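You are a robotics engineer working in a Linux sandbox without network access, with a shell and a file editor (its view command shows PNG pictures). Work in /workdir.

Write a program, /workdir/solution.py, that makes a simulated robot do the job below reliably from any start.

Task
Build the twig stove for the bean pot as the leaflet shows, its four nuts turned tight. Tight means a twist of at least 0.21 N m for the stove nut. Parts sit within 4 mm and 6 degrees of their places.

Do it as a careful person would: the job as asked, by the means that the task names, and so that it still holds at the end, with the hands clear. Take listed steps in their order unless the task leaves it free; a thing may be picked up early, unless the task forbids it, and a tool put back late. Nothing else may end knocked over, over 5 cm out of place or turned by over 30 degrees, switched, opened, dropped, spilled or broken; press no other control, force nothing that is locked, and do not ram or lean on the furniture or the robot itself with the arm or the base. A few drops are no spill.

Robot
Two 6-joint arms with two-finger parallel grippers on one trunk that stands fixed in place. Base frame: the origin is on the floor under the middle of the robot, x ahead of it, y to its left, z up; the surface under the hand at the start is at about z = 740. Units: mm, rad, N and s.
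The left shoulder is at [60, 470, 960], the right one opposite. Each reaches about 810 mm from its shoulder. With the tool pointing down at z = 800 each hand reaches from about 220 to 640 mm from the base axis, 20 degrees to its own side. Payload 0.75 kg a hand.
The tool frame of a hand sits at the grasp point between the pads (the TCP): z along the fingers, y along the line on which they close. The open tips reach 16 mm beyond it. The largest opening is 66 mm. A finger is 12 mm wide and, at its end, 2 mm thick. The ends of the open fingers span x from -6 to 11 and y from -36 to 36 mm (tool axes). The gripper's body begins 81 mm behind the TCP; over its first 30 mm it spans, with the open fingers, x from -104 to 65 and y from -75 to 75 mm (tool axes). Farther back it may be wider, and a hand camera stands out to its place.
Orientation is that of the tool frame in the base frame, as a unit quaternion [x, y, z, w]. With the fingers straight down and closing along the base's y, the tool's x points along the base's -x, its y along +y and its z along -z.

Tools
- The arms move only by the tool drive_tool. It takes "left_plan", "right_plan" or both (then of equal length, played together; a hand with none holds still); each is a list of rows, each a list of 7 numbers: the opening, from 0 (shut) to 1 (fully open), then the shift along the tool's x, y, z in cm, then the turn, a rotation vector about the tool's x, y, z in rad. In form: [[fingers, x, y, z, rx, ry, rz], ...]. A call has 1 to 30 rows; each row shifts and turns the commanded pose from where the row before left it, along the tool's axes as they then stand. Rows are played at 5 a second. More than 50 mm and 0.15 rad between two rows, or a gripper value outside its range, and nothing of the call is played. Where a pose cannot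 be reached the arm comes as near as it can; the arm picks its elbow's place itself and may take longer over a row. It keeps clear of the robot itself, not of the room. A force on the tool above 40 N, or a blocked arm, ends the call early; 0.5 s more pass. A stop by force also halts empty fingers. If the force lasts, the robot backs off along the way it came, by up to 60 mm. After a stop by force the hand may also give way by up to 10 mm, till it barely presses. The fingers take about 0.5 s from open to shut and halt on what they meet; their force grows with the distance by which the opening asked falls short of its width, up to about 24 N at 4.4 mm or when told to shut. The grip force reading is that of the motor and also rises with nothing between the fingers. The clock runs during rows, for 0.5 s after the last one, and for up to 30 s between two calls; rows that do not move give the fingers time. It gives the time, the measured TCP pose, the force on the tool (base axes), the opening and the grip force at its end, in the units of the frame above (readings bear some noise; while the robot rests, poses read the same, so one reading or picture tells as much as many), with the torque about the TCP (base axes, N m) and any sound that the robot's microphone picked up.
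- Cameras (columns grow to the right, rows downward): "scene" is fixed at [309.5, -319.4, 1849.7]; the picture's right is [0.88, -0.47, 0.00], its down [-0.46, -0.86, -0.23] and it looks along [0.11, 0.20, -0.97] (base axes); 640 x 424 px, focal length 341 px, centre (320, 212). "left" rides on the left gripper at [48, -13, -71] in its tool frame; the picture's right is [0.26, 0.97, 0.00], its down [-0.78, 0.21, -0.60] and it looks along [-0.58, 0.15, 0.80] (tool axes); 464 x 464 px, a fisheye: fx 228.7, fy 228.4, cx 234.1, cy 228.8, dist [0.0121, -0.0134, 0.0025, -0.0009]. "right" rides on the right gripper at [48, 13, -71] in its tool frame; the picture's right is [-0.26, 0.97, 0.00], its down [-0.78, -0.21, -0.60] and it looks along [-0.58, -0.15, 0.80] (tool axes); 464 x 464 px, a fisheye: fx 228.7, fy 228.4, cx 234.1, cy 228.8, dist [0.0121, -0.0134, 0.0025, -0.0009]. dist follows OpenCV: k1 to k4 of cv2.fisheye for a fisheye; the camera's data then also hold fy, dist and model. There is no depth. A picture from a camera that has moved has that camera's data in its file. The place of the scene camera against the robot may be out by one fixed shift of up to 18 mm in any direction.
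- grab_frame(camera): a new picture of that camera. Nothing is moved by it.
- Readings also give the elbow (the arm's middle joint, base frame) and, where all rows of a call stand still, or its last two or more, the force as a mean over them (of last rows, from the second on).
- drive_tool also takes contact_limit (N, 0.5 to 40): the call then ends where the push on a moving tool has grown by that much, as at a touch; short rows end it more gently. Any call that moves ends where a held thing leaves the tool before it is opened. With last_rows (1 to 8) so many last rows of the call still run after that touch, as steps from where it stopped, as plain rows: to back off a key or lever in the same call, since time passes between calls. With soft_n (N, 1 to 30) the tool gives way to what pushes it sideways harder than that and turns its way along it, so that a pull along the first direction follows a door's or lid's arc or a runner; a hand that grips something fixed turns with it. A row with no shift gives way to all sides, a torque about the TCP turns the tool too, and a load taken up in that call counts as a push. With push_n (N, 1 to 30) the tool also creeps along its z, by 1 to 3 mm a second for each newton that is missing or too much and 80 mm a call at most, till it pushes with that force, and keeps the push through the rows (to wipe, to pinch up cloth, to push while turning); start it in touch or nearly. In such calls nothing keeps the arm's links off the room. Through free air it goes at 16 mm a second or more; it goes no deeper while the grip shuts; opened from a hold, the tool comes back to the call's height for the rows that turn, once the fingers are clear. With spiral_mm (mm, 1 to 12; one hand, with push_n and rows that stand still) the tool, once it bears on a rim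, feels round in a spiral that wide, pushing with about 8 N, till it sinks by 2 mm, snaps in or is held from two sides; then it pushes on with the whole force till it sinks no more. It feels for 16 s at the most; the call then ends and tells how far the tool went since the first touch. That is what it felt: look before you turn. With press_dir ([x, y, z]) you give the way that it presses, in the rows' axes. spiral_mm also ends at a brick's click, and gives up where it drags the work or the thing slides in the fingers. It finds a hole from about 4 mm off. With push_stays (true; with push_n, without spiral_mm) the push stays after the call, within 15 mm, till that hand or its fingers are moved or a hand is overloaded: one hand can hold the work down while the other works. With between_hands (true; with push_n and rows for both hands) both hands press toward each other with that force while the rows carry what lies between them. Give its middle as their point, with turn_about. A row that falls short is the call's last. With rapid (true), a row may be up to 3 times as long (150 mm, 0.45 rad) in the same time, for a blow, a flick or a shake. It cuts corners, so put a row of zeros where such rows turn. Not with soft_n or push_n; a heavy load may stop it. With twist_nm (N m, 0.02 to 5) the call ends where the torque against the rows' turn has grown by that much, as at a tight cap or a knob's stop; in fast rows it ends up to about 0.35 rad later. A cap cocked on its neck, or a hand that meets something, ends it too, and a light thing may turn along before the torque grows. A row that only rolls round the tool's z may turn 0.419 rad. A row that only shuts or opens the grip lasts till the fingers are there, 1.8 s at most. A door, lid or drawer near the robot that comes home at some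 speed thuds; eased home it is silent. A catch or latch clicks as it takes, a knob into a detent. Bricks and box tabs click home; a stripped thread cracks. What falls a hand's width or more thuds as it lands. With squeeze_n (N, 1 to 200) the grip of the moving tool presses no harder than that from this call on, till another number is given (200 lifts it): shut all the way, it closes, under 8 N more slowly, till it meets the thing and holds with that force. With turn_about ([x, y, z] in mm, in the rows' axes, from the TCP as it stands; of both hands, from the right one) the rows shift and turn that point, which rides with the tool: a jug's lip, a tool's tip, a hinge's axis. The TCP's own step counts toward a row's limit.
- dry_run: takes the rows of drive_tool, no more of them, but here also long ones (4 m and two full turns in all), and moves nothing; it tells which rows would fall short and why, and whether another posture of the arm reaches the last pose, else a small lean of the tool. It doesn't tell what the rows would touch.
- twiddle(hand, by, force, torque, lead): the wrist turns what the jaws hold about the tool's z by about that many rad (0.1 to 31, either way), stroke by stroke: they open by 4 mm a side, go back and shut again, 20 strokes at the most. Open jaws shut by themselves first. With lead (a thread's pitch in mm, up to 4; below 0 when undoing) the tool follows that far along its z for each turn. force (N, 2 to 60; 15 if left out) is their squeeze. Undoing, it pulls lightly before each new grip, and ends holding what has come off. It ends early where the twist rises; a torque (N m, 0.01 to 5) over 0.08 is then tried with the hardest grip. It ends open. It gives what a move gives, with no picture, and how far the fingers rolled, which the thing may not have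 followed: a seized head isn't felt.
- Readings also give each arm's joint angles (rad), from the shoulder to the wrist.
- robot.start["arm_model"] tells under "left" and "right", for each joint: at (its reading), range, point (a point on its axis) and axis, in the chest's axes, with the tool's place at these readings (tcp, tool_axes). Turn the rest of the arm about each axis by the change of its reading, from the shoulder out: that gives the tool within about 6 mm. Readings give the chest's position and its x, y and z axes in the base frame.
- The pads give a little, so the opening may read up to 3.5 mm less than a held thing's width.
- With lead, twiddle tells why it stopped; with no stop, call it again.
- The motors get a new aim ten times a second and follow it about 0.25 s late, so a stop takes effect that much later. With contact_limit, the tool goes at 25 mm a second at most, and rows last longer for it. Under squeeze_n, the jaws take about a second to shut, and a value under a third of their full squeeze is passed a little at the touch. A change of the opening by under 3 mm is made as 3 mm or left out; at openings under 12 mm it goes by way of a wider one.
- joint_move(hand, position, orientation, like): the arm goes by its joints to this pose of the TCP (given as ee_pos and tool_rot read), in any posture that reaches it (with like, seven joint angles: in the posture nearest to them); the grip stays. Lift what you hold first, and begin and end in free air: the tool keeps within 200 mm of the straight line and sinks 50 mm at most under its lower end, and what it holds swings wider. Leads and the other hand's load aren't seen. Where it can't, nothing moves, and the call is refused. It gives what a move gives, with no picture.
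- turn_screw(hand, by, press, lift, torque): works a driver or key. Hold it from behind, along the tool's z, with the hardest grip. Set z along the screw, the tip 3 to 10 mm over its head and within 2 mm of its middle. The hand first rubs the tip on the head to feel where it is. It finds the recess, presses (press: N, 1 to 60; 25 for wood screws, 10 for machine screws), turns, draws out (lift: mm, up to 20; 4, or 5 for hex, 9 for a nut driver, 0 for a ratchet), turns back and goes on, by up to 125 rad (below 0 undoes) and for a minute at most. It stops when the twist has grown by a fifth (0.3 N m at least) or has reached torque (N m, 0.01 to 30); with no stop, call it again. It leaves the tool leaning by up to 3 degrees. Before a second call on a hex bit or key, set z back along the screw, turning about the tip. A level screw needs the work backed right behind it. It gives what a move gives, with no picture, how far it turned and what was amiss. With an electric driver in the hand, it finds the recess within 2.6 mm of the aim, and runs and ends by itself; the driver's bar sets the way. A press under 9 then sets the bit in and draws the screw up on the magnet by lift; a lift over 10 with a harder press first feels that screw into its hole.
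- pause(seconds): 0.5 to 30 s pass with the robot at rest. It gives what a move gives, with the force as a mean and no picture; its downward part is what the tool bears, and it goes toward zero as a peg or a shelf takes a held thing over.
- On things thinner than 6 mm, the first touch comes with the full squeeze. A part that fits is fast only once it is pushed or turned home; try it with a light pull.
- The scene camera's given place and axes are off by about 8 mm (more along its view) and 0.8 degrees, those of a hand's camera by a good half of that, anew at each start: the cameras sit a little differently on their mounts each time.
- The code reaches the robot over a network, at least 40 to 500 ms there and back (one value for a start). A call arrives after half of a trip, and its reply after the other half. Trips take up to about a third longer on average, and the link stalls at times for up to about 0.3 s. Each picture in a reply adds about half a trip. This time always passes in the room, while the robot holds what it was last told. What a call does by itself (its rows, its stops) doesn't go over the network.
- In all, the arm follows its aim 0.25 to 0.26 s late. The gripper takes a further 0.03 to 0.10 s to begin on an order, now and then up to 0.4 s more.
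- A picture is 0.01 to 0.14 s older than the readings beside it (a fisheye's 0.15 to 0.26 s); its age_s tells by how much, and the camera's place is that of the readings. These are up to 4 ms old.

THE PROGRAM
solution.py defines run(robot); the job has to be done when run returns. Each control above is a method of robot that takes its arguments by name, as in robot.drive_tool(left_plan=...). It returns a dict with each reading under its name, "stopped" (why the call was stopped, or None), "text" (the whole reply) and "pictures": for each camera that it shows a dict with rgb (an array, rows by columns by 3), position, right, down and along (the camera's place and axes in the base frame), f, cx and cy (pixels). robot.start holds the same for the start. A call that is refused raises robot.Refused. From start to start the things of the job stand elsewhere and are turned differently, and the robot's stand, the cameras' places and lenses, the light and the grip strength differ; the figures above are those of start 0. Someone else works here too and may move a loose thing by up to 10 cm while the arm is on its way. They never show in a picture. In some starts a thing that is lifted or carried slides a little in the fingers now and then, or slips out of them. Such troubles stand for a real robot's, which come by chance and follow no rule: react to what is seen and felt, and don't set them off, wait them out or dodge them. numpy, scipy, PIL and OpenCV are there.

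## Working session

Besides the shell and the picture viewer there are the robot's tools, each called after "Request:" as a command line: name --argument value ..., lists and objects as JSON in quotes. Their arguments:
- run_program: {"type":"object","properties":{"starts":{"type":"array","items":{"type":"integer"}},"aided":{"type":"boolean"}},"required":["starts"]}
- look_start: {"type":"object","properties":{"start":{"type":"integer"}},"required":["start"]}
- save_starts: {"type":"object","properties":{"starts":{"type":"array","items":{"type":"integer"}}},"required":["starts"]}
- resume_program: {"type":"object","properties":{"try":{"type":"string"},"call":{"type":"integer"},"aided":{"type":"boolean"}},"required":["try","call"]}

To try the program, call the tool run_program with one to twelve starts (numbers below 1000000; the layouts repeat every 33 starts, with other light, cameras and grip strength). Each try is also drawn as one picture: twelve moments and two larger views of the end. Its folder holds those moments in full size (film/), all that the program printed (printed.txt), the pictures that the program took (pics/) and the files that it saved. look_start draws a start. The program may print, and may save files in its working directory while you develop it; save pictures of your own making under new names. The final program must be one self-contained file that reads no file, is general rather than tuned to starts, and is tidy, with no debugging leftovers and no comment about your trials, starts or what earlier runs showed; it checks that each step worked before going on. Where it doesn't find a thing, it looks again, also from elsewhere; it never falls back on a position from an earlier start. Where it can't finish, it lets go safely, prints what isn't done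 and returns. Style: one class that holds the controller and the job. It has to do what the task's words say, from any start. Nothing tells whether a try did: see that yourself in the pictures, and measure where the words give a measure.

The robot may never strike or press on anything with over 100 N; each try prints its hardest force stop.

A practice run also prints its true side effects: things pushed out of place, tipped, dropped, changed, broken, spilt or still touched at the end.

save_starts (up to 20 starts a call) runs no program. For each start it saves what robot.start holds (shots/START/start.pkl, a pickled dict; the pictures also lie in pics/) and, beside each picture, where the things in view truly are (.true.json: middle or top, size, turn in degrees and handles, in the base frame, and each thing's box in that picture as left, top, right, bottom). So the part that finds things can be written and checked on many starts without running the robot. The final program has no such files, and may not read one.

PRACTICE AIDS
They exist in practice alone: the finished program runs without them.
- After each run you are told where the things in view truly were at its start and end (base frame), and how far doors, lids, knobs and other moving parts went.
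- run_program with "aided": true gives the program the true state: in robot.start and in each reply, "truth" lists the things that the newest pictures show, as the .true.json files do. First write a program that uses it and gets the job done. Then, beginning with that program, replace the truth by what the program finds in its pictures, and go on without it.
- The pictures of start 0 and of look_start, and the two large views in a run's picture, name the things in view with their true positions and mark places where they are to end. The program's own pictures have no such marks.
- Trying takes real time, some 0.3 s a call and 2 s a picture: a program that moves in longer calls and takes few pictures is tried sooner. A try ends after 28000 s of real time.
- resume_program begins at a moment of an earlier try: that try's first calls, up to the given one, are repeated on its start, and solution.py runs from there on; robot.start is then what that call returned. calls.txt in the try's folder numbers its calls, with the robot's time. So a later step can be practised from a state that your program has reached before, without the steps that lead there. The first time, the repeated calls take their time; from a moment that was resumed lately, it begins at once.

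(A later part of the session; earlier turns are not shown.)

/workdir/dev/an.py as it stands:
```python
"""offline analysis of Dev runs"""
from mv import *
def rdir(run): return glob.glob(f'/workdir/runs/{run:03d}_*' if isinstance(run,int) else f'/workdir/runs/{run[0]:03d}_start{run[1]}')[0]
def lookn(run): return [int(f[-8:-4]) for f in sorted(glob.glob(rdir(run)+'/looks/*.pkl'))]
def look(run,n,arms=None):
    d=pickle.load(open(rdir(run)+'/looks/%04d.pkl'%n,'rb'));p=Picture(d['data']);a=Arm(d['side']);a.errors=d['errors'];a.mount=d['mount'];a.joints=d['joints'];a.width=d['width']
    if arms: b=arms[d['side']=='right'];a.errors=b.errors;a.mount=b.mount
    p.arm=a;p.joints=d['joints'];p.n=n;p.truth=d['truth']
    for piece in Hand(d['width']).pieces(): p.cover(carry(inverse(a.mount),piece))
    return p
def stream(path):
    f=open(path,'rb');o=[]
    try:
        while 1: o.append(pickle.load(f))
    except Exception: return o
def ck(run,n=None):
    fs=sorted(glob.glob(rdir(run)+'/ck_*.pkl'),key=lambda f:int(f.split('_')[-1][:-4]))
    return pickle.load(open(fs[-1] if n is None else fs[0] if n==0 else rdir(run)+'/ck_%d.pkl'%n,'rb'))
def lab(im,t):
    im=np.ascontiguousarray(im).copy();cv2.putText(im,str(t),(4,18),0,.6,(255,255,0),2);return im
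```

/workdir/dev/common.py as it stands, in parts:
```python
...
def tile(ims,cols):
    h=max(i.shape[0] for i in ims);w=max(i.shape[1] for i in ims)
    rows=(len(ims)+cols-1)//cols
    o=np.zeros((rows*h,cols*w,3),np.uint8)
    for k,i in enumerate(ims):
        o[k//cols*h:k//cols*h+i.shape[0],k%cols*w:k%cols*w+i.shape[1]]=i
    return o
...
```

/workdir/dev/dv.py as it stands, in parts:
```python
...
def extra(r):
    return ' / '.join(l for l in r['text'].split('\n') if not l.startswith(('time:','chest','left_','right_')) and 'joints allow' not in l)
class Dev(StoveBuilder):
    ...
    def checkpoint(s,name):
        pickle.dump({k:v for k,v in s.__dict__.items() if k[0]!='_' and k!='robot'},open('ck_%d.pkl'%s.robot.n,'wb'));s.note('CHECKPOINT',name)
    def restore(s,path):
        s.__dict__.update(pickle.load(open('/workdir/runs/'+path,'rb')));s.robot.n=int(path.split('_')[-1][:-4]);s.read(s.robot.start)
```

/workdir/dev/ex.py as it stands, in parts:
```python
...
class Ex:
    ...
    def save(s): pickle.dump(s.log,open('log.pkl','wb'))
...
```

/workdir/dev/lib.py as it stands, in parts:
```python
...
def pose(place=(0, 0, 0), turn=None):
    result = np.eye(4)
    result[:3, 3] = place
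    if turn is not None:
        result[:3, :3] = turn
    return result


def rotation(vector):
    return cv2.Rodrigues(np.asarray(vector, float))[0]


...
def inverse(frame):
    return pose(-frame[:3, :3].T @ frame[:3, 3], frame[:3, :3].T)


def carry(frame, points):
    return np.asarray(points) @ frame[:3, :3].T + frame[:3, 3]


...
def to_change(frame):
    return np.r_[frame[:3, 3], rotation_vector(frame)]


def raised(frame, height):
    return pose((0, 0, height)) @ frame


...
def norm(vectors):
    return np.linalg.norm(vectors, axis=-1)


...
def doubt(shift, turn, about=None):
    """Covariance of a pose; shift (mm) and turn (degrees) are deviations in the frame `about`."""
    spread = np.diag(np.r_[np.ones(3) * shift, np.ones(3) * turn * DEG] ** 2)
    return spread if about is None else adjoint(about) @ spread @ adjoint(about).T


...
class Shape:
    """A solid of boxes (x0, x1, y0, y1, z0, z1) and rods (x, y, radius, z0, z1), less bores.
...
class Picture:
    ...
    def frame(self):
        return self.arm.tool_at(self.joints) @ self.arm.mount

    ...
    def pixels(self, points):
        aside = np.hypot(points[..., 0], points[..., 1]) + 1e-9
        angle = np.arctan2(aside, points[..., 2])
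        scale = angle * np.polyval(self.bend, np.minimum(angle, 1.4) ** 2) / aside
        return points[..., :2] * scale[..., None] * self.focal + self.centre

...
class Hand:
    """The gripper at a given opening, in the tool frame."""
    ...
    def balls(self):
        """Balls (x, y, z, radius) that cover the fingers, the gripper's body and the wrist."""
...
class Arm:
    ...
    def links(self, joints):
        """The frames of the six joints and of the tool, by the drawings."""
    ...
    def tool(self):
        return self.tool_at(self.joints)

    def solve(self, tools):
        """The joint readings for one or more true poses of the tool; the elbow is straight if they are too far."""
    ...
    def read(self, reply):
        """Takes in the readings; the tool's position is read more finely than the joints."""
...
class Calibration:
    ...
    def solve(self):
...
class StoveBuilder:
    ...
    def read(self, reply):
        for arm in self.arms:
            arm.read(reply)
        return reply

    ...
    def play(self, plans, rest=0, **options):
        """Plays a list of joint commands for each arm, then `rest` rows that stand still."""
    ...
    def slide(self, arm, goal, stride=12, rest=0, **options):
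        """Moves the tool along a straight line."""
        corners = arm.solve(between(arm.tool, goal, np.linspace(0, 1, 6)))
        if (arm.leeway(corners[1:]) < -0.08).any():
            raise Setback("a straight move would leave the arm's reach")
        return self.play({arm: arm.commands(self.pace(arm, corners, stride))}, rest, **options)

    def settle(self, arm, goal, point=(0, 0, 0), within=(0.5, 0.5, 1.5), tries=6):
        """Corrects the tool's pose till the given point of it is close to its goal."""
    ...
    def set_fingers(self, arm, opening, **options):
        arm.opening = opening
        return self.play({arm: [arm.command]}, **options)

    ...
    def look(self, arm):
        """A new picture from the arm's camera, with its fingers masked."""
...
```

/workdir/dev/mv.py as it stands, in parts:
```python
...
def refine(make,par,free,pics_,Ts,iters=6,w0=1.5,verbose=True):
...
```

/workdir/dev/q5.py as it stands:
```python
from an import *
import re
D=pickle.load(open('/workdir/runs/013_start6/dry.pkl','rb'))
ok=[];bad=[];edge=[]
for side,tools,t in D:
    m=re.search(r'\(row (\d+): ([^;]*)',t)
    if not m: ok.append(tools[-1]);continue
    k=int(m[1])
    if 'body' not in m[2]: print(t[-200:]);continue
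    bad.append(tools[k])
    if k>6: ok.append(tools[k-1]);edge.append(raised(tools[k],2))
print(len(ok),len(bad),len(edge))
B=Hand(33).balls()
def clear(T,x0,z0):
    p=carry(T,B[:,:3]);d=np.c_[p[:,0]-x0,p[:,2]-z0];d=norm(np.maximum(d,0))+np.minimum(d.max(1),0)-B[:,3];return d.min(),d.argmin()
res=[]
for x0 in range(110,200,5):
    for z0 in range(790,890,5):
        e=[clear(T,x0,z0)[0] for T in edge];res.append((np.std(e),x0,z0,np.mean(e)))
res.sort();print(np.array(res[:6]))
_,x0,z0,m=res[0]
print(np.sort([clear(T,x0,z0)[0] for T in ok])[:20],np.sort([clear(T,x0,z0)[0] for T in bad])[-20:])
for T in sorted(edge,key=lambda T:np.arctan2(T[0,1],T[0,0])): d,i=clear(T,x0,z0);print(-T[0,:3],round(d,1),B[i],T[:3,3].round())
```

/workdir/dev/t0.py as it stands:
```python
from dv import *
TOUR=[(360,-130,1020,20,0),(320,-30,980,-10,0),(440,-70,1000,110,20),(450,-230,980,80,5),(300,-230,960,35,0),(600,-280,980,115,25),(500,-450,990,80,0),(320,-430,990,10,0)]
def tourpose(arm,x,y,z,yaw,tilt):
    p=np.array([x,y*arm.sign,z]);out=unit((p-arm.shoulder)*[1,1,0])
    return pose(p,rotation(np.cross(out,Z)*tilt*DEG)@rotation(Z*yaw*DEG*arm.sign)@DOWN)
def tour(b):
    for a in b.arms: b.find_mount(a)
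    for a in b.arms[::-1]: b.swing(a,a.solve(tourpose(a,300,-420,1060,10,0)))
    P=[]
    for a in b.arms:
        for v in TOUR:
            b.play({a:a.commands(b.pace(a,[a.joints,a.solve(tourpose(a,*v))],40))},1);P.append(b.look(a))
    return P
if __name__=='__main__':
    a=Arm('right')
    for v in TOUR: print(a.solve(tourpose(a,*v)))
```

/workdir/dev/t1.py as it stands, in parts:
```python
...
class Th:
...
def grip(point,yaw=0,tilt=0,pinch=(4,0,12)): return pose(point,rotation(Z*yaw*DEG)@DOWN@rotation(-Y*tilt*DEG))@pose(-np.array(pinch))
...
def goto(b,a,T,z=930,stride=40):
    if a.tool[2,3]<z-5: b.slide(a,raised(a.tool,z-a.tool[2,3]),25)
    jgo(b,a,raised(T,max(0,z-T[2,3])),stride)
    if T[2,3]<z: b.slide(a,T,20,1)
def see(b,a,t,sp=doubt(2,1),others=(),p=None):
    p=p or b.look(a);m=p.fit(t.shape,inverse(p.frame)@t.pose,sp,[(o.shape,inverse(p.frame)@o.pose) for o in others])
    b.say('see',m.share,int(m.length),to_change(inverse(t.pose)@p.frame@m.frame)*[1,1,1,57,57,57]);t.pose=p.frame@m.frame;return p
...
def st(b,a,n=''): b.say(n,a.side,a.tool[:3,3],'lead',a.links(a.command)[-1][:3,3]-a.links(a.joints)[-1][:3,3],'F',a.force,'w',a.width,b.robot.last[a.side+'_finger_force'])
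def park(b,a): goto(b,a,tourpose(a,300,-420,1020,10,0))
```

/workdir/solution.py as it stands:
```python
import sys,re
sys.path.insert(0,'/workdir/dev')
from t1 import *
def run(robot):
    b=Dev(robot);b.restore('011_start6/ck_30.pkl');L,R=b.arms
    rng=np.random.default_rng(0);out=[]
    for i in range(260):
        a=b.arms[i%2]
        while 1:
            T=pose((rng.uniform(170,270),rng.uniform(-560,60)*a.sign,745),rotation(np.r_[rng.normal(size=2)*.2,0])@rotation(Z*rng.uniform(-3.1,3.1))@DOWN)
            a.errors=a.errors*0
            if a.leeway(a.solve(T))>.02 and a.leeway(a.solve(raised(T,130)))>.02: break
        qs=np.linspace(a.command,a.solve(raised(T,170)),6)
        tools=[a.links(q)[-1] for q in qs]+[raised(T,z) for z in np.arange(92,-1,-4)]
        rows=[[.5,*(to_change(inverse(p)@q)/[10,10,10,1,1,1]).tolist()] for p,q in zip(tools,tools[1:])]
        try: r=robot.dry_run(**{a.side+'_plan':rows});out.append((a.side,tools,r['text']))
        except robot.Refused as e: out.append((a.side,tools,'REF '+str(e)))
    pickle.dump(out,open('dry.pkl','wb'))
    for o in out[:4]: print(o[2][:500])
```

```bash
cd /workdir/dev; sed -i 's/Hand(33)/Hand(float(sys.argv[2]))/; s#013_start6#%s_start6#; s#dry.pkl'"'"',#dry.pkl'"'"'%sys.argv[1],#; 1i import sys' q5.py; sed -i 's/^for T in sorted(edge/for T in sorted(edge[::2]/' q5.py; python3 q5.py 013 66
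cd /workdir; sed -i 's/    rng=np.random.default_rng(0);out=\[\]/    rng=np.random.default_rng(0);out=[];b.set_fingers(L,20);b.set_fingers(R,20)/; s/out\[:4\]/out[:2]/' solution.py
```

```text
155 190 85
[[  4.43 195.   840.   -14.85]
 [  4.48 190.   835.    -9.81]
 [  4.5  195.   835.   -12.65]
 [  4.64 185.   830.    -4.55]
 [  4.64 190.   830.    -7.55]
 [  4.8  185.   825.    -2.09]]
[-26.05 -23.04 -22.64 -22.47 -22.24 -22.02 -21.72 -20.71 -20.53 -19.95 -19.22 -18.43 -18.38 -17.98 -17.98 -17.57 -17.52 -17.27 -17.13 -17.04] [-12.05 -11.99 -11.92 -11.92 -11.87 -11.74 -11.44 -11.38 -11.33 -11.23 -11.15 -10.51 -10.24  -9.57  -9.21  -8.51  -3.21   1.73   5.18  52.98]
[ 0.99  0.01 -0.12] -15.3 [ 52. -14. -78.  17.] [233. -15. 775.]
[ 0.97  0.03 -0.25] -16.3 [ 52.  14. -78.  17.] [236. -89. 779.]
[ 1.    0.05 -0.01] -19.3 [ 52.  14. -78.  17.] [222. -34. 763.]
[0.98 0.07 0.19] -17.0 [ 52. -14. -78.  17.] [ 206. -355.  755.]
[0.96 0.15 0.25] -21.8 [ 52.  14. -78.  17.] [ 218. -479.  747.]
[0.96 0.19 0.19] -15.7 [ 52.  14. -78.  17.] [214. 472. 755.]
[ 0.97  0.22 -0.02] 5.2 [ 11.62  44.91 -24.33   7.48] [229. 495. 803.]
[ 0.97  0.22 -0.08] -20.4 [ 52.  14. -78.  17.] [239. -37. 763.]
[0.96 0.24 0.16] -15.5 [ 12.68  48.75 -38.5    9.75] [207. 184. 787.]
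[ 0.9   0.24 -0.37] -12.2 [ 11.62  44.91 -24.33   7.48] [221.  54. 827.]
[ 0.91  0.35 -0.23] -18.2 [ 52.  14. -78.  17.] [238.  64. 775.]
[ 0.89  0.37 -0.25] -13.0 [ 11.62  44.91 -24.33   7.48] [ 223. -235.  827.]
[ 0.71  0.7  -0.07] -13.9 [ 16.  49. -54.  16.] [240. 288. 787.]
[0.62 0.78 0.08] -15.1 [ 11.62  44.91 -24.33   7.48] [228. 297. 803.]
[0.12 0.99 0.11] -19.2 [ 16.  49. -54.  16.] [236. 151. 759.]
[-0.36  0.93  0.02] -13.8 [-10.57  44.73 -24.33   7.48] [234. 393. 803.]
[-0.4   0.89  0.23] -14.3 [-10.57  44.73 -24.33   7.48] [226. 484. 795.]
[-0.69  0.71 -0.11] -14.2 [ -7.79  41.83 -13.43   5.73] [ 222. -207.  823.]
[-0.69  0.63 -0.36] -10.5 [-10.57  44.73 -24.33   7.48] [236. -32. 815.]
[-0.84  0.54 -0.11] -12.7 [-10.57  44.73 -24.33   7.48] [225. 285. 815.]
[-0.84  0.54 -0.07] -12.5 [ -7.79  41.83 -13.43   5.73] [218. -56. 823.]
[-0.92  0.39  0.03] -17.6 [ -84.   -8. -106.   24.] [ 253. -291.  747.]
[-0.91  0.35 -0.21] -12.9 [-5.57 39.51 -4.71  4.32] [206. -22. 831.]
[-0.89  0.18 -0.41] -12.1 [-10.57  44.73 -24.33   7.48] [218. 114. 823.]
[-0.95  0.2   0.23] -16.8 [ -7.79  41.83 -13.43   5.73] [196. 552. 807.]
[-0.98  0.13 -0.14] -15.9 [ -84.    8. -106.   24.] [231. 181. 755.]
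[-0.99 -0.15 -0.01] -14.6 [ -5.57 -39.51  -4.71   4.32] [196. -30. 819.]
[-0.94 -0.25  0.24] -16.2 [ -5.57 -39.51  -4.71   4.32] [197. 209. 819.]
[-0.96 -0.29 -0.06] -16.0 [ -84.    8. -106.   24.] [238.  49. 751.]
[-0.84 -0.5   0.22] -7.6 [ -0.3 -34.   16.    1. ] [200. 270. 831.]
[-0.83 -0.53 -0.2 ] -16.6 [-16. -62. -96.  18.] [261. -50. 755.]
[-0.84 -0.54 -0.01] -15.8 [ -84.    8. -106.   24.] [259. 333. 755.]
[-0.77 -0.61  0.19] -13.4 [ -5.57 -39.51  -4.71   4.32] [213. 478. 819.]
[-0.55 -0.82 -0.12] -13.4 [-16. -62. -96.  18.] [260. -61. 763.]
[ 0.11 -0.97  0.2 ] -16.1 [  8.89 -35.03  12.18   1.61] [218. 416. 827.]
[ 0.23 -0.95 -0.23] -11.7 [ 10.15 -39.61  -4.71   4.32] [ 229. -106.  831.]
[ 0.7  -0.65 -0.28] -11.2 [ 11.62 -44.91 -24.33   7.48] [230.  70. 827.]
[ 0.76 -0.63  0.15] -14.5 [ 16. -49. -54.  16.] [227. 360. 791.]
[ 0.86 -0.51  0.05] -15.2 [ 16. -49. -54.  16.] [225. -58. 779.]
[ 0.86 -0.5  -0.13] -22.7 [ 52. -14. -78.  17.] [246. 252. 763.]
[ 0.87 -0.49  0.09] -24.0 [ 52. -14. -78.  17.] [228. 297. 751.]
[ 0.94 -0.25 -0.23] -23.0 [ 52. -14. -78.  17.] [259. 230. 767.]
[ 0.97 -0.22  0.11] -22.6 [ 52.  14. -78.  17.] [228. 496. 755.]
```

Request:
resume_program --try "011_start6" --call 30

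```text
start 6: the program ran to its end; ended at 105 s after 262 calls; force stops 0; side effects: none; picture: runs/014_start6/film.png
truly, at the start (base frame, mm): stove base middle [419.0, -108.0, 821.0], turned -90.0 degrees; ash pan middle [477.0, 57.0, 763.0], turned -90.0 degrees; fire grate middle [352.0, 57.0, 766.0], turned -90.0 degrees; fire brick middle [462.0, -238.0, 795.0], turned 0.0 degrees; fire brick middle [462.0, -286.0, 795.0], turned 0.0 degrees; fire brick middle [462.0, -334.0, 795.0], turned 0.0 degrees; stove wall middle [457.0, -501.0, 801.0], turned 0.0 degrees; stove wall middle [457.0, -461.0, 801.0], turned 0.0 degrees; stove wall middle [457.0, -421.0, 801.0], turned 0.0 degrees; stove front middle [457.0, -381.0, 801.0], turned 0.0 degrees; stove top middle [442.0, 220.0, 771.0], turned -90.0 degrees; pot rest middle [554.0, -431.0, 762.0], turned -107.0 degrees; pot rest middle [328.0, -413.0, 774.0], turned 90.0 degrees; pot rest middle [267.0, -376.0, 774.0], turned 169.0 degrees; pot rest middle [209.0, -325.0, 762.0], turned -47.0 degrees; twig bar middle [347.0, -548.0, 758.0], turned -9.0 degrees
truly, at the end (base frame, mm): stove base middle [419.0, -108.0, 821.0], turned -90.0 degrees; ash pan middle [477.0, 57.0, 763.0], turned -90.0 degrees; fire grate middle [352.0, 57.0, 766.0], turned -90.0 degrees; fire brick middle [462.0, -238.0, 795.0], turned 0.0 degrees; fire brick middle [462.0, -286.0, 795.0], turned 0.0 degrees; fire brick middle [462.0, -334.0, 795.0], turned 0.0 degrees; stove wall middle [457.0, -501.0, 801.0], turned 0.0 degrees; stove wall middle [457.0, -461.0, 801.0], turned 0.0 degrees; stove wall middle [457.0, -421.0, 801.0], turned 0.0 degrees; stove front middle [457.0, -381.0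, 801.0], turned 0.0 degrees; stove top middle [442.0, 220.0, 771.0], turned -90.0 degrees; pot rest middle [554.0, -431.0, 762.0], turned -107.0 degrees; pot rest middle [328.0, -413.0, 774.0], turned 90.0 degrees; pot rest middle [267.0, -376.0, 774.0], turned 169.0 degrees; pot rest middle [209.0, -325.0, 762.0], turned -47.0 degrees; twig bar middle [347.0, -548.0, 758.0], turned -9.0 degrees
left hand would fall short: row 24, 25, 26, 27, 28, 29 (row 24: the arm would meet the robot's body; short by 4.0 mm and 0.0 rad; no clear posture reaches the last pose from here; it does with the tool turned by [-0.087, 0.244, 0.035] rad about the base axes)
right hand would fall short: row 20, 21, 22, 23, 24, 25, 26, 27, 28, 29 (row 20: the arm would meet the robot's body; short by 3.0 mm and 0.0 rad; no clear posture reaches the last pose from here; it does with the tool turned by [-0.157, 0.192, -0.105] rad about the base axes)
```

```bash
cd /workdir/dev; cat > q5.py <<'E'
from an import *
import re
ok=[];bad=[];edge=[]
for run,w in(('013',66),('014',20)):
  B=Hand(w).balls()
  for side,tools,t in pickle.load(open('/workdir/runs/%s_start6/dry.pkl'%run,'rb')):
    m=re.search(r'\(row (\d+): ([^;]*)',t)
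    if not m: ok.append((tools[-1],B));continue
    k=int(m[1])
    if k>6: bad.append((tools[k],B));ok.append((tools[k-1],B));edge.append((raised(tools[k],2),B))
def clear(T,B,x0,z0):
    p=carry(T,B[:,:3]);d=np.c_[p[:,0]-x0,p[:,2]-z0];d=norm(np.maximum(d,0))+np.minimum(d.max(1),0)-B[:,3];return d.min(),d.argmin()
res=[]
for x0 in range(150,215,3):
    for z0 in range(810,860,3):
        e=np.array([clear(*T,x0,z0)[0] for T in edge]);res.append((np.mean(abs(e-np.median(e))),x0,z0,np.median(e)))
res.sort();print(np.array(res[:6]))
for x0,z0 in(res[0][1:3],(180,833)):
  print(np.sort([clear(*T,x0,z0)[0] for T in ok])[:12],np.sort([clear(*T,x0,z0)[0] for T in bad])[-25:])
for T,B in bad:
    d,i=clear(T,B,x0,z0)
    if d>3: print(-T[0,:3],round(d,1),B[i],T[:3,3].round())
E
python3 q5.py
```

```text
[[  3.26 210.   852.   -28.34]
 [  3.26 213.   855.   -31.34]
 [  3.27 207.   849.   -25.34]
 [  3.27 213.   858.   -32.78]
 [  3.28 210.   855.   -29.78]
 [  3.28 207.   852.   -26.78]]
[-48.09 -39.96 -38.96 -38.96 -37.64 -37.64 -37.42 -37.42 -36.72 -36.72 -36.22 -36.05] [-23.92 -23.92 -23.69 -23.47 -22.89 -22.81 -21.76 -21.57 -21.44 -21.12 -20.9  -20.66 -20.51 -20.39 -19.86 -19.74 -19.66 -18.27 -17.88 -17.36 -16.93 -13.27 -10.14  -9.22  -4.58]
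[-19.24 -12.96 -12.96 -11.54 -11.54 -11.43 -11.43 -11.37 -11.37 -11.05 -11.05 -10.31] [ 2.04  2.09  2.28  2.31  2.45  2.5   2.5   2.89  3.01  3.93  4.09  4.32  4.33  4.35  4.92  5.55  5.67  5.79  6.79  9.34 15.64 15.64 16.26 16.93 27.1 ]
[-0.77 -0.62  0.12] 16.9 [-10.57 -44.73 -24.33   7.48] [ 237. -436.  801.]
[ 0.97  0.22 -0.02] 15.6 [ 52. -14. -78.  17.] [229. 495. 801.]
[-0.36  0.93  0.02] 5.8 [ 16.  62. -96.  18.] [234. 393. 765.]
[ 0.16  0.99 -0.04] 3.9 [-16.  62. -96.  18.] [ 252. -558.  781.]
[-0.77 -0.62  0.12] 27.1 [-14.18 -25.5  -38.5    9.75] [ 237. -436.  801.]
[ 0.11 -0.97  0.2 ] 9.3 [ 12.68 -25.75 -38.5    9.75] [218. 416. 789.]
[-0.27  0.95 -0.13] 3.0 [ 16.  62. -96.  18.] [241. -71. 773.]
[-0.35  0.93  0.13] 6.8 [-16.  62. -96.  18.] [ 241. -207.  757.]
[0.02 0.99 0.16] 4.3 [ 16.  62. -96.  18.] [237. 294. 749.]
[-0.55  0.81  0.18] 4.3 [ 16.  62. -96.  18.] [ 219. -267.  753.]
[-0.05 -0.98  0.19] 4.9 [ 16. -62. -96.  18.] [235.  73. 749.]
[-0.31 -0.88 -0.35] 5.7 [-16. -62. -96.  18.] [ 253. -222.  789.]
[ 0.97  0.22 -0.02] 15.6 [ 52. -14. -78.  17.] [229. 495. 801.]
[-0.76  0.6   0.25] 5.5 [-16.  62. -96.  18.] [ 214. -308.  761.]
[ 0.22 -0.96  0.17] 4.1 [-16. -62. -96.  18.] [234. -28. 757.]
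[-0.84  0.55 -0.02] 16.3 [-14.  26. -58.  16.] [235. 435. 805.]
[-0.77 -0.61  0.19] 4.3 [-14.18 -25.5  -38.5    9.75] [213. 478. 793.]
```

```bash
cd /workdir; cat > solution.py <<'E'
import sys
sys.path.insert(0,'/workdir/dev')
from t1 import *
def run(robot):
    b=Dev(robot);b.restore('011_start6/ck_30.pkl');L,R=b.arms
    def drag():
        g=lambda:b.B.pose@grip((-113.2,-21,27),90)
        R.opening=36;goto(b,R,raised(g(),30));see(b,R,b.B)
        b.slide(R,raised(g(),4));b.settle(R,g(),within=(1,1,1));b.set_fingers(R,0);st(b,R,'socket');g0=R.tool
        c0=R.links(R.command)[-1]
        for d in range(10,101,10):
            R.errors,e=R.errors*0,R.errors;qs=[R.solve(pose((-d+k,0,0))@c0) for k in(7.5,5,2.5,0)];R.errors=e
            b.play({R:qs},1);st(b,R,d);see(b,R,b.B,doubt((10,6,1),(1,1,3)))
        b.slide(R,R.tool);b.set_fingers(R,36);b.slide(R,raised(R.tool,40),15,1);see(b,R,b.B)
    def nut():
        park(b,R)
        N=Th(Shape(rods=[(0,0,13.5,0,15)],bores=[(0,0,3.5,0,15)],step=1),pose((278,259,752)))
        L.opening=44;goto(b,L,grip((278,259,800),-45));see(b,L,N,doubt((5,5,1),(1,1,.1)))
        g=lambda:grip(N.pose[:3,3]+[0,0,8],-45,pinch=(1,0,12))
        b.slide(L,raised(g(),18),12,1);see(b,L,N,doubt((2,2,.5),(1,1,.1)));b.slide(L,raised(g(),3));b.settle(L,g(),within=(1,1,1));b.look(L);b.set_fingers(L,0);st(b,L,'nut')
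        h=inverse(L.tool)@N.pose;b.slide(L,raised(L.tool,30),10,1);N.pose=L.tool@h;see(b,L,N,doubt(2,3));h=inverse(L.tool)@N.pose;b.say(h)
        g=lambda z:grip(carry(b.B.pose,(-75,75,139+z)),-45,pinch=h[:3,3])
        goto(b,L,g(30),950);see(b,L,b.B);b.slide(L,g(5));b.settle(L,g(3));b.look(L);b.h=h;b.N=N;b.checkpoint('over stud');b.say('ck')
    for f in(drag,nut):
        try: f()
        except Setback as e:
            b.say('FAIL',f.__name__,e)
            for a in b.arms: b.look(a);b.set_fingers(a,36);park(b,a)
E
```

```text
(no output)
```

Request:
resume_program --try "011_start6" --call 30

```text
start 6: the program ran to its end; ended at 136 s after 60 calls; force stops 0; side effects: stove nut1 is still touched; picture: runs/015_start6/film.png
truly, at the start (base frame, mm): stove base middle [419.0, -108.0, 821.0], turned -90.0 degrees; ash pan middle [477.0, 57.0, 763.0], turned -90.0 degrees; fire grate middle [352.0, 57.0, 766.0], turned -90.0 degrees; fire brick middle [462.0, -238.0, 795.0], turned 0.0 degrees; fire brick middle [462.0, -286.0, 795.0], turned 0.0 degrees; fire brick middle [462.0, -334.0, 795.0], turned 0.0 degrees; stove wall middle [457.0, -501.0, 801.0], turned 0.0 degrees; stove wall middle [457.0, -461.0, 801.0], turned 0.0 degrees; stove wall middle [457.0, -421.0, 801.0], turned 0.0 degrees; stove front middle [457.0, -381.0, 801.0], turned 0.0 degrees; stove top middle [442.0, 220.0, 771.0], turned -90.0 degrees; pot rest middle [554.0, -431.0, 762.0], turned -107.0 degrees; pot rest middle [328.0, -413.0, 774.0], turned 90.0 degrees; pot rest middle [267.0, -376.0, 774.0], turned 169.0 degrees; pot rest middle [209.0, -325.0, 762.0], turned -47.0 degrees; twig bar middle [347.0, -548.0, 758.0], turned -9.0 degrees
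truly, at the end (base frame, mm): stove base middle [362.0, -117.0, 821.0], turned -91.0 degrees; ash pan middle [476.0, 57.0, 763.0], turned -90.0 degrees; fire grate middle [351.0, 57.0, 766.0], turned -90.0 degrees; fire brick middle [461.0, -238.0, 795.0], turned 0.0 degrees; fire brick middle [461.0, -286.0, 795.0], turned 0.0 degrees; fire brick middle [461.0, -334.0, 795.0], turned 0.0 degrees; stove wall middle [456.0, -501.0, 801.0], turned 0.0 degrees; stove wall middle [456.0, -461.0, 801.0], turned 0.0 degrees; stove wall middle [456.0, -421.0, 801.0], turned 0.0 degrees; stove front middle [456.0, -381.0, 801.0], turned 0.0 degrees; stove top middle [441.0, 220.0, 771.0], turned -90.0 degrees; pot rest middle [554.0, -431.0, 762.0], turned -107.0 degrees; pot rest middle [327.0, -413.0, 774.0], turned 90.0 degrees; pot rest middle [266.0, -376.0, 774.0], turned 169.0 degrees; pot rest middle [209.0, -325.0, 762.0], turned -47.0 degrees; twig bar middle [347.0, -548.0, 758.0], turned -9.0 degrees
[33] see 0.75 2896 [ 1.51  0.35  1.62 -0.3  -0.1   0.  ]
[41] socket right [ 329.49 -124.69  792.67] lead [3.37 5.26 5.05] F [-3.3 -3.8  3.4] w 17.8 22.7
[42] 10 right [ 329.4  -124.91  792.62] lead [-6.53  5.47  5.15] F [7.7 5.1 0.6] w 17.8 22.8
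[43] see 0.71 2109 [-0.1   0.02 -0.1  -0.05 -0.04 -0.02]
[44] 20 right [ 329.13 -125.24  792.69] lead [-16.23   5.76   5.15] F [16.2 11.2  0.1] w 18.2 23.4
[45] see 0.7 2267 [-0.13 -0.12  0.08  0.13 -0.03 -0.03]
[46] 30 right [ 328.55 -126.68  793.25] lead [-25.63   7.16   4.65] F [22.7 13.8 -0.6] w 18.2 22.8
[47] see 0.72 2297 [-0.47 -0.55  0.38  0.05 -0.09  0.18]
[48] 40 right [ 324.55 -130.31  793.64] lead [-31.63  10.76   4.25] F [23.  12.5 -0.3] w 18.2 23.2
[49] see 0.69 2397 [-4.67 -2.31 -0.01 -0.34  0.29  0.54]
[50] 50 right [ 317.73 -133.14  794.03] lead [-34.83  13.56   3.85] F [25.1 10.  -0.8] w 18.2 22.9
[51] see 0.69 2391 [-6.84 -1.96  0.11  0.23 -0.01 -0.05]
[52] 60 right [ 310.37 -135.38  794.41] lead [-37.53  15.76   3.45] F [25.2  8.  -0.1] w 18.2 22.9
[53] see 0.7 2400 [-7.27 -1.74  0.2  -0.03 -0.09 -0.03]
[54] 70 right [ 302.83 -136.52  794.51] lead [-40.03  16.86   3.35] F [26.2  6.2  0.8] w 18.2 22.9
[55] see 0.72 2407 [-7.43 -1.22 -0.19 -0.07  0.04 -0.25]
[56] 80 right [ 295.37 -137.05  794.4 ] lead [-42.63  17.36   3.45] F [24.5  4.7 -0.9] w 18.2 22.8
[57] see 0.7 2431 [-7.41 -0.89 -0.23 -0.05  0.07 -0.3 ]
[58] 90 right [ 284.46 -136.7   794.18] lead [-41.83  16.96   3.65] F [24.6  4.5  0.2] w 18.2 23.0
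[59] see 0.69 2394 [-10.55  -0.39   0.16   0.16  -0.13  -0.63]
[60] 100 right [ 273.97 -136.15  794.27] lead [-41.43  16.36   3.55] F [23.7  2.9  0.3] w 18.2 22.9
[61] see 0.7 2383 [-10.34  -1.05   0.06  -0.12   0.13  -0.81]
[65] see 0.74 1807 [-0.57  0.46 -0.56  0.04 -0.27 -0.13]
[70] see 0.68 284 [ 1.2  -2.07 -0.51 -1.28 -2.39  0.  ]
[72] see 0.67 341 [ 0.05  0.16 -0.79 -0.95 -0.16  0.  ]
[77] nut left [279.9  256.96 770.12] lead [ 2.42 -0.43  1.44] F [-0.7 -0.7  3. ] w 26.7 23.3
[79] see 0.63 284 [ 1.36 -0.06 -2.26  0.26 -1.74 -0.  ]
[79] [[-0.71  0.7   0.08 -0.67]
 [ 0.7   0.72 -0.03  0.59]
 [-0.08  0.04 -1.   21.61]
 [ 0.    0.    0.    1.  ]]
[83] see 0.54 2437 [-4.46  1.18 -1.43  0.4   0.31 -0.1 ]
[90] ck
```

```bash
cd /workdir; cat > solution.py <<'E'
import sys
sys.path.insert(0,'/workdir/dev')
from t1 import *
def run(robot):
    b=Dev(robot);b.restore('015_start6/ck_90.pkl');L,R=b.arms;h=b.h
    S=carry(b.B.pose,(-75,75,139))
    goto(b,R,pose(S+[0,-75,10],rotation(Z*75*DEG)@DOWN@rotation(-Y*45*DEG)@rotation(Z*2.9)),1000);b.look(R)
    def s(n): st(b,L,n);b.say('   nut-stud',(L.tool@h)[:3,3]-S,'q6',L.joints[5],'tq',b.robot.last['left_torque'],extra(b.robot.last))
    s('start');g=L.tool
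    for z in(4,8,12):
        b.slide(L,raised(g,-z),2,2);s(z);b.look(R)
    b.checkpoint('touch')
    for i in range(4):
        b.read(b.robot.twiddle(hand='left',by=6.3 if i<2 else 31,lead=1.0,force=15,torque=.25));s('tw');b.look(R);b.look(L)
E
```

```text
(no output)
```

Request:
resume_program --try "015_start6" --call 90

```text
start 6: the program ran to its end; ended at 303 s after 21 calls; force stops 0; side effects: stove nut1 is still touched; picture: runs/016_start6/film.png
truly, at the start (base frame, mm): stove base middle [419.0, -108.0, 821.0], turned -90.0 degrees; ash pan middle [477.0, 57.0, 763.0], turned -90.0 degrees; fire grate middle [352.0, 57.0, 766.0], turned -90.0 degrees; fire brick middle [462.0, -238.0, 795.0], turned 0.0 degrees; fire brick middle [462.0, -286.0, 795.0], turned 0.0 degrees; fire brick middle [462.0, -334.0, 795.0], turned 0.0 degrees; stove wall middle [457.0, -501.0, 801.0], turned 0.0 degrees; stove wall middle [457.0, -461.0, 801.0], turned 0.0 degrees; stove wall middle [457.0, -421.0, 801.0], turned 0.0 degrees; stove front middle [457.0, -381.0, 801.0], turned 0.0 degrees; stove top middle [442.0, 220.0, 771.0], turned -90.0 degrees; pot rest middle [554.0, -431.0, 762.0], turned -107.0 degrees; pot rest middle [328.0, -413.0, 774.0], turned 90.0 degrees; pot rest middle [267.0, -376.0, 774.0], turned 169.0 degrees; pot rest middle [209.0, -325.0, 762.0], turned -47.0 degrees; twig bar middle [347.0, -548.0, 758.0], turned -9.0 degrees
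truly, at the end (base frame, mm): stove base middle [362.0, -116.0, 821.0], turned -91.0 degrees; ash pan middle [476.0, 57.0, 763.0], turned -90.0 degrees; fire grate middle [351.0, 57.0, 766.0], turned -90.0 degrees; fire brick middle [461.0, -238.0, 795.0], turned 0.0 degrees; fire brick middle [461.0, -286.0, 795.0], turned 0.0 degrees; fire brick middle [461.0, -334.0, 795.0], turned 0.0 degrees; stove wall middle [456.0, -500.0, 801.0], turned 0.0 degrees; stove wall middle [456.0, -460.0, 801.0], turned 0.0 degrees; stove wall middle [456.0, -420.0, 801.0], turned 0.0 degrees; stove front middle [456.0, -381.0, 801.0], turned 0.0 degrees; stove top middle [441.0, 220.0, 771.0], turned -90.0 degrees; pot rest middle [554.0, -431.0, 762.0], turned -107.0 degrees; pot rest middle [266.0, -376.0, 774.0], turned 169.0 degrees; pot rest middle [209.0, -325.0, 762.0], turned -47.0 degrees; twig bar middle [347.0, -548.0, 758.0], turned -9.0 degrees; stove nut middle [232.0, 76.0, 759.0], turned -128.0 degrees
[93] start left [308.85 -39.38 916.65] lead [-0.51 -2.37  9.33] F [-4.1  8.7 -1.7] w 26.7 22.8
[93]    nut-stud [-0.11 -0.91  3.47] q6 -0.33 tq [-0.1, -0.14, 0.0] 
[94] 4 left [309.25 -39.21 910.96] lead [-1.43 -1.51  7.17] F [ 3.3 -7.6  5.4] w 26.7 23.4
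[94]    nut-stud [ 0.29 -0.72 -2.23] q6 -0.33 tq [0.16, 0.07, -0.03] 
[96] 8 left [309.56 -39.13 909.27] lead [-1.73 -2.57 22.09] F [  9.8 -16.6  -0.9] w 26.7 22.9
[96]    nut-stud [ 0.64 -0.63 -3.91] q6 -0.33 tq [0.1, 0.19, -0.01] 
[98] 12 left [309.56 -39.2  907.5 ] lead [-3.32 -3.41 19.24] F [  8.3 -16.    1.2] w 26.7 22.6
[98]    nut-stud [ 0.61 -0.88 -5.68] q6 -0.33 tq [0.18, -0.03, -0.03] 
[100] tw left [309.19 -38.7  900.92] lead [-2.92 -3.91 25.94] F [-3.8  6.1 -3.8] w 27.1 13.4
[100]    nut-stud [ -1.4    0.14 -12.27] q6 3.02 tq [-0.23, -0.1, 0.03] fingers rolled: 4.608 / strokes: 6 / stopped: the arm has no room for the strokes
[103] tw left [308.98 -39.26 896.14] lead [-2.72 -3.41 30.64] F [0.1 1.4 0.5] w 42.2 0.1
[103]    nut-stud [ -1.66  -0.9  -17.04] q6 2.62 tq [0.01, 0.03, -0.02] fingers rolled: 4.171 / strokes: 7
[106] tw left [309.19 -39.57 895.24] lead [-2.92 -3.11 31.54] F [ 2.  -2.7  1.7] w 26.1 13.8
[106]    nut-stud [ -1.4   -1.23 -17.94] q6 2.61 tq [0.07, 0.1, 0.06] fingers rolled: 0.942 / strokes: 3 / stopped: the arm has no room for the strokes
[109] tw left [308.6  -38.5  893.86] lead [-2.32 -4.21 32.94] F [-3.8  7.5  0.6] w 26.1 13.4
[109]    nut-stud [ -2.02   0.23 -19.32] q6 3.04 tq [-0.26, -0.09, 0.06] fingers rolled: 0.401 / strokes: 3 / stopped: the arm has no room for the strokes
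```

```bash
cd /workdir/dev; tail -22 ../runs/016_start6/calls.txt | cut -c1-150; cat > q6.py <<'E'
from an import *
import sys,t1
c=ck(15);S=carry(c['B'].pose,(-75,75,139))
ims=[]
for n in lookn(16):
    p=look(16,n);u=p.pixels(carry(inverse(p.frame),S))
    ims.append(lab(up(cv2.getRectSubPix(p.rgb,(130,130),tuple(map(float,u))),3),n))
save('a.png',tile(ims,4))
for r in stream(rdir(16)+'/replies.pkl'):
    if r[1]=='twiddle': print(r[3]['text'],r[3].keys());break
E
python3 q6.py
```

```text
90 135.5 s grab_frame
91 140.5 s drive_tool
92 143.4 s drive_tool
93 143.5 s grab_frame
94 145.9 s drive_tool
95 146.0 s grab_frame
96 148.2 s drive_tool
97 148.4 s grab_frame
98 150.7 s drive_tool
99 150.9 s grab_frame
100 189.4 s twiddle
101 189.6 s grab_frame
102 189.8 s grab_frame
103 250.3 s twiddle
104 250.5 s grab_frame
105 250.7 s grab_frame
106 277.7 s twiddle
107 277.8 s grab_frame
108 278.1 s grab_frame
109 302.9 s twiddle
110 303.1 s grab_frame
111 303.3 s grab_frame
time: 189.4
left_ee_pos: [307.5, -46.2, 904.6]
left_tool_rot: [0.881, -0.473, 0.006, 0.032]
left_ft_force: [-3.8, 6.1, -3.8]
left_torque: [-0.23, -0.1, 0.03]
left_width: 27.1
left_finger_force: 13.4
left_joint angles: [1.108, 0.841, 0.0, 0.77, 0.045, 1.485, -3.023]
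left_elbow: [177.9, 234.0, 1116.1]
right_ee_pos: [305.4, -114.9, 894.2]
right_tool_rot: [0.625, 0.685, 0.325, -0.186]
right_ft_force: [-1.3, -0.6, 1.3]
right_torque: [-0.04, -0.02, -0.03]
right_width: 36.6
right_finger_force: 0.0
right_joint angles: [0.796, 0.122, 0.0, 2.236, 1.337, 0.386, 1.093]
right_elbow: [127.1, -402.1, 1249.7]
chest position: [0.1, 0.1, 960.0]
chest axes: [[1.0, 0.0, 0.0], [0.0, 1.0, 0.0], [0.0, 0.0, 1.0]]
fingers rolled: 4.608
strokes: 6
stopped: the arm has no room for the strokes dict_keys(['stopped', 'text', 'time', 'left_ee_pos', 'left_tool_rot', 'left_ft_force', 'left_torque', 'left_width', 'left_finger_force', 'left_joint angles', 'left_elbow', 'right_ee_pos', 'right_tool_rot', 'right_ft_force', 'right_torque', 'right_width', 'right_finger_force', 'right_joint angles', 'right_elbow', 'chest position', 'chest axes', 'fingers rolled', 'strokes'])
```

View /workdir/view/a.png

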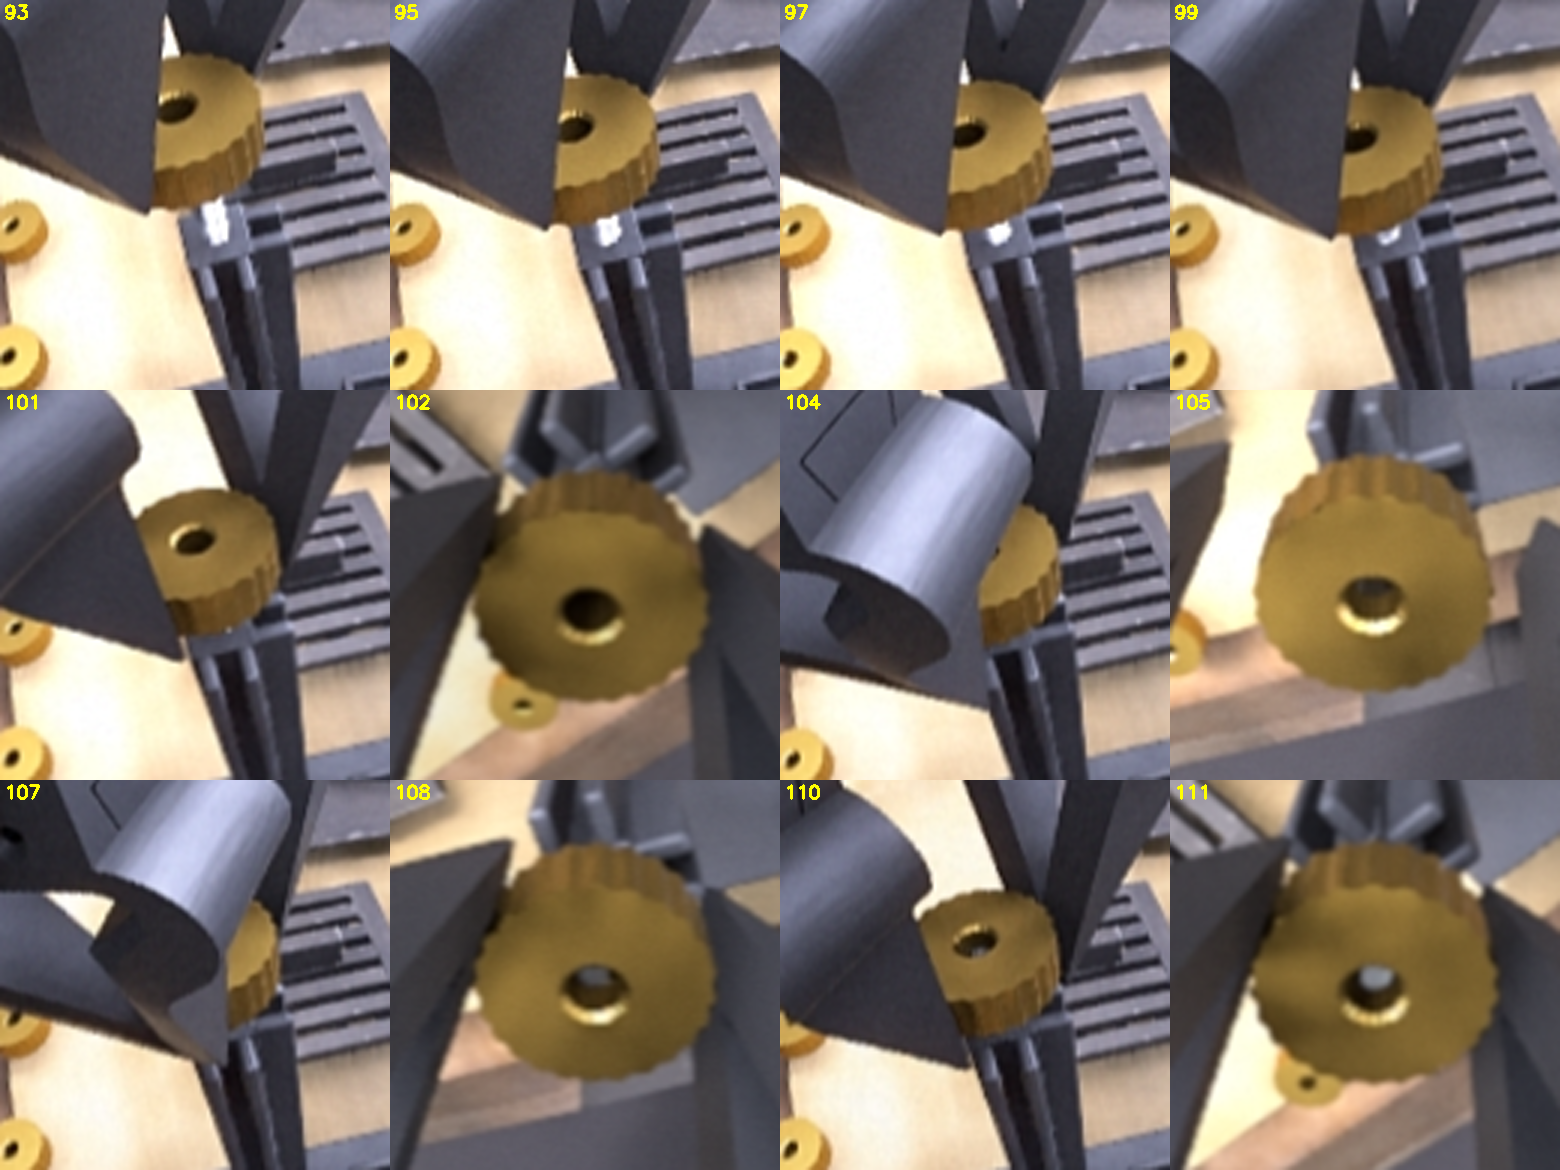

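```bash
cd /workdir/dev; cat > q7.py <<'E'
from an import *
import sys,t1
c=ck(15);S=carry(c['B'].pose,(-75,75,139))
mk_=lambda r,h,b:Shape(rods=[(0,0,r,15-h,15)],bores=[(0,0,b,15-h,15)],step=.5)
par=dict(r=13.5,h=15,b=3.5);N=mk_(**par);P=[];Ts=[]
for n in lookn(16):
    p=look(16,n);F=inverse(p.frame)
    mb=p.fit(BASE,F@c['B'].pose,doubt(2,1));S=mb.frame@pose((-75,75,139))
    m=p.fit(N,S@pose((0,0,-5)),doubt((1,1,5),(1,1,.1)));print(n,p.arm.side,round(mb.share,2),round(m.share,2),to_change(inverse(S)@m.frame)*[1,1,1,57,57,57])
    if p.arm.side=='left':P.append(p);Ts.append(m.frame)
par=refine(mk_,par,['h','b'],P,Ts)
P=[look(12,n) for n in(85,87,92)];Ts=[p.fit(N,inverse(p.frame)@pose((225,12,752)),doubt(3,2)).frame for p in P]
par=refine(mk_,par,['h','b'],P,Ts)
print([(p.frame@T)[:3,3] for p,T in zip(P,Ts)])
E
python3 q7.py
```

```text
93 right 0.7 0.44 [-1.92  0.35  4.73  1.54  2.24 -0.  ]
95 right 0.69 0.4 [-1.46  0.73 -0.61  1.86  2.22  0.  ]
97 right 0.69 0.43 [-0.83 -0.29 -1.78  0.85  0.44 -0.  ]
99 right 0.69 0.42 [-0.48 -0.39 -3.43  0.05 -0.02 -0.  ]
101 right 0.68 0.52 [-0.38 -5.47 -2.85 -2.24 -0.24  0.  ]
102 left 0.64 0.66 [-2.04  1.89 -9.31  2.78  2.53 -0.  ]
104 right 0.67 0.41 [  1.81   3.32 -15.53  -1.06  -3.11  -0.  ]
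105 left 0.6 0.55 [ -0.31   0.33 -10.41  -0.49   0.94   0.01]
107 right 0.69 0.34 [-0.97 -1.37 -7.77  2.55  3.17  0.04]
108 left 0.59 0.54 [ -2.69   1.1  -12.54   1.6    3.82  -0.  ]
110 right 0.67 0.54 [  0.59   0.05 -10.87   0.69  -0.81  -0.  ]
111 left 0.64 0.59 [ -1.78   1.89 -12.55   2.49   2.71  -0.01]
{'h': 11.07, 'b': 3.98} [0.67 0.64 0.62 0.64]
{'h': 9.78, 'b': 3.31} [0.59 0.73 0.75]
[array([223.68,  10.5 , 756.77]), array([223.51,  10.4 , 756.15]), array([223.25,  10.45, 756.38])]
```

```bash
cd /workdir; cat > solution.py <<'E'
import sys
sys.path.insert(0,'/workdir/dev')
from t1 import *
def run(robot):
    b=Dev(robot);b.restore('016_start6/ck_99.pkl');L,R=b.arms;h=b.h
    S=carry(b.B.pose,(-75,75,139));N=Th(Shape(rods=[(0,0,13.5,5,15)],bores=[(0,0,3.5,0,15)],step=1),pose(S-[0,0,5]))
    def s(n): b.say(n,'tool-S',L.tool[:3,3]-S,'tilt',L.tool[:2,2]*57,'q6',L.joints[5],L.command[5],'tq',b.robot.last['left_torque'][2],'w',L.width,extra(b.robot.last))
    def roll(to,step=.4,**k):
        d=to-L.command[5];n=int(np.ceil(abs(d)/step))
        r=b.robot.drive_tool(left_plan=[[L.opening/66,0,0,0,0,0,d/n]]*n,**k);L.command=L.command+[0,0,0,0,0,d];b.read(r)
        if r['stopped']: L.command=L.joints
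        return r
    b.set_fingers(L,40);s('open');see(b,L,N,doubt((2,2,3),(2,2,.1)));b.look(R);b.say('nut',N.pose[:3,3]-S)
    for i in range(9):
        roll(-2.6)
        g=L.tool;g=pose(N.pose[:3,3]+[0,0,20.5],rotation(np.cross(g[:3,2],-Z))@g[:3,:3]);b.settle(L,g,within=(.7,.7,1.2));s('ready')
        b.set_fingers(L,0);s('shut');r=roll(2.6,.25,twist_nm=.15);s('rolled')
        if r['stopped']:
            for k in range(8): roll(L.command[5]+.03);s('more')
        b.set_fingers(L,40);see(b,L,N,doubt((1,1,3),(1,1,.1)));b.look(R);b.say('nut',N.pose[:3,3]-S)
        if r['stopped']: break
    b.checkpoint('x');b.say('ck')
E
```

```text
(no output)
```

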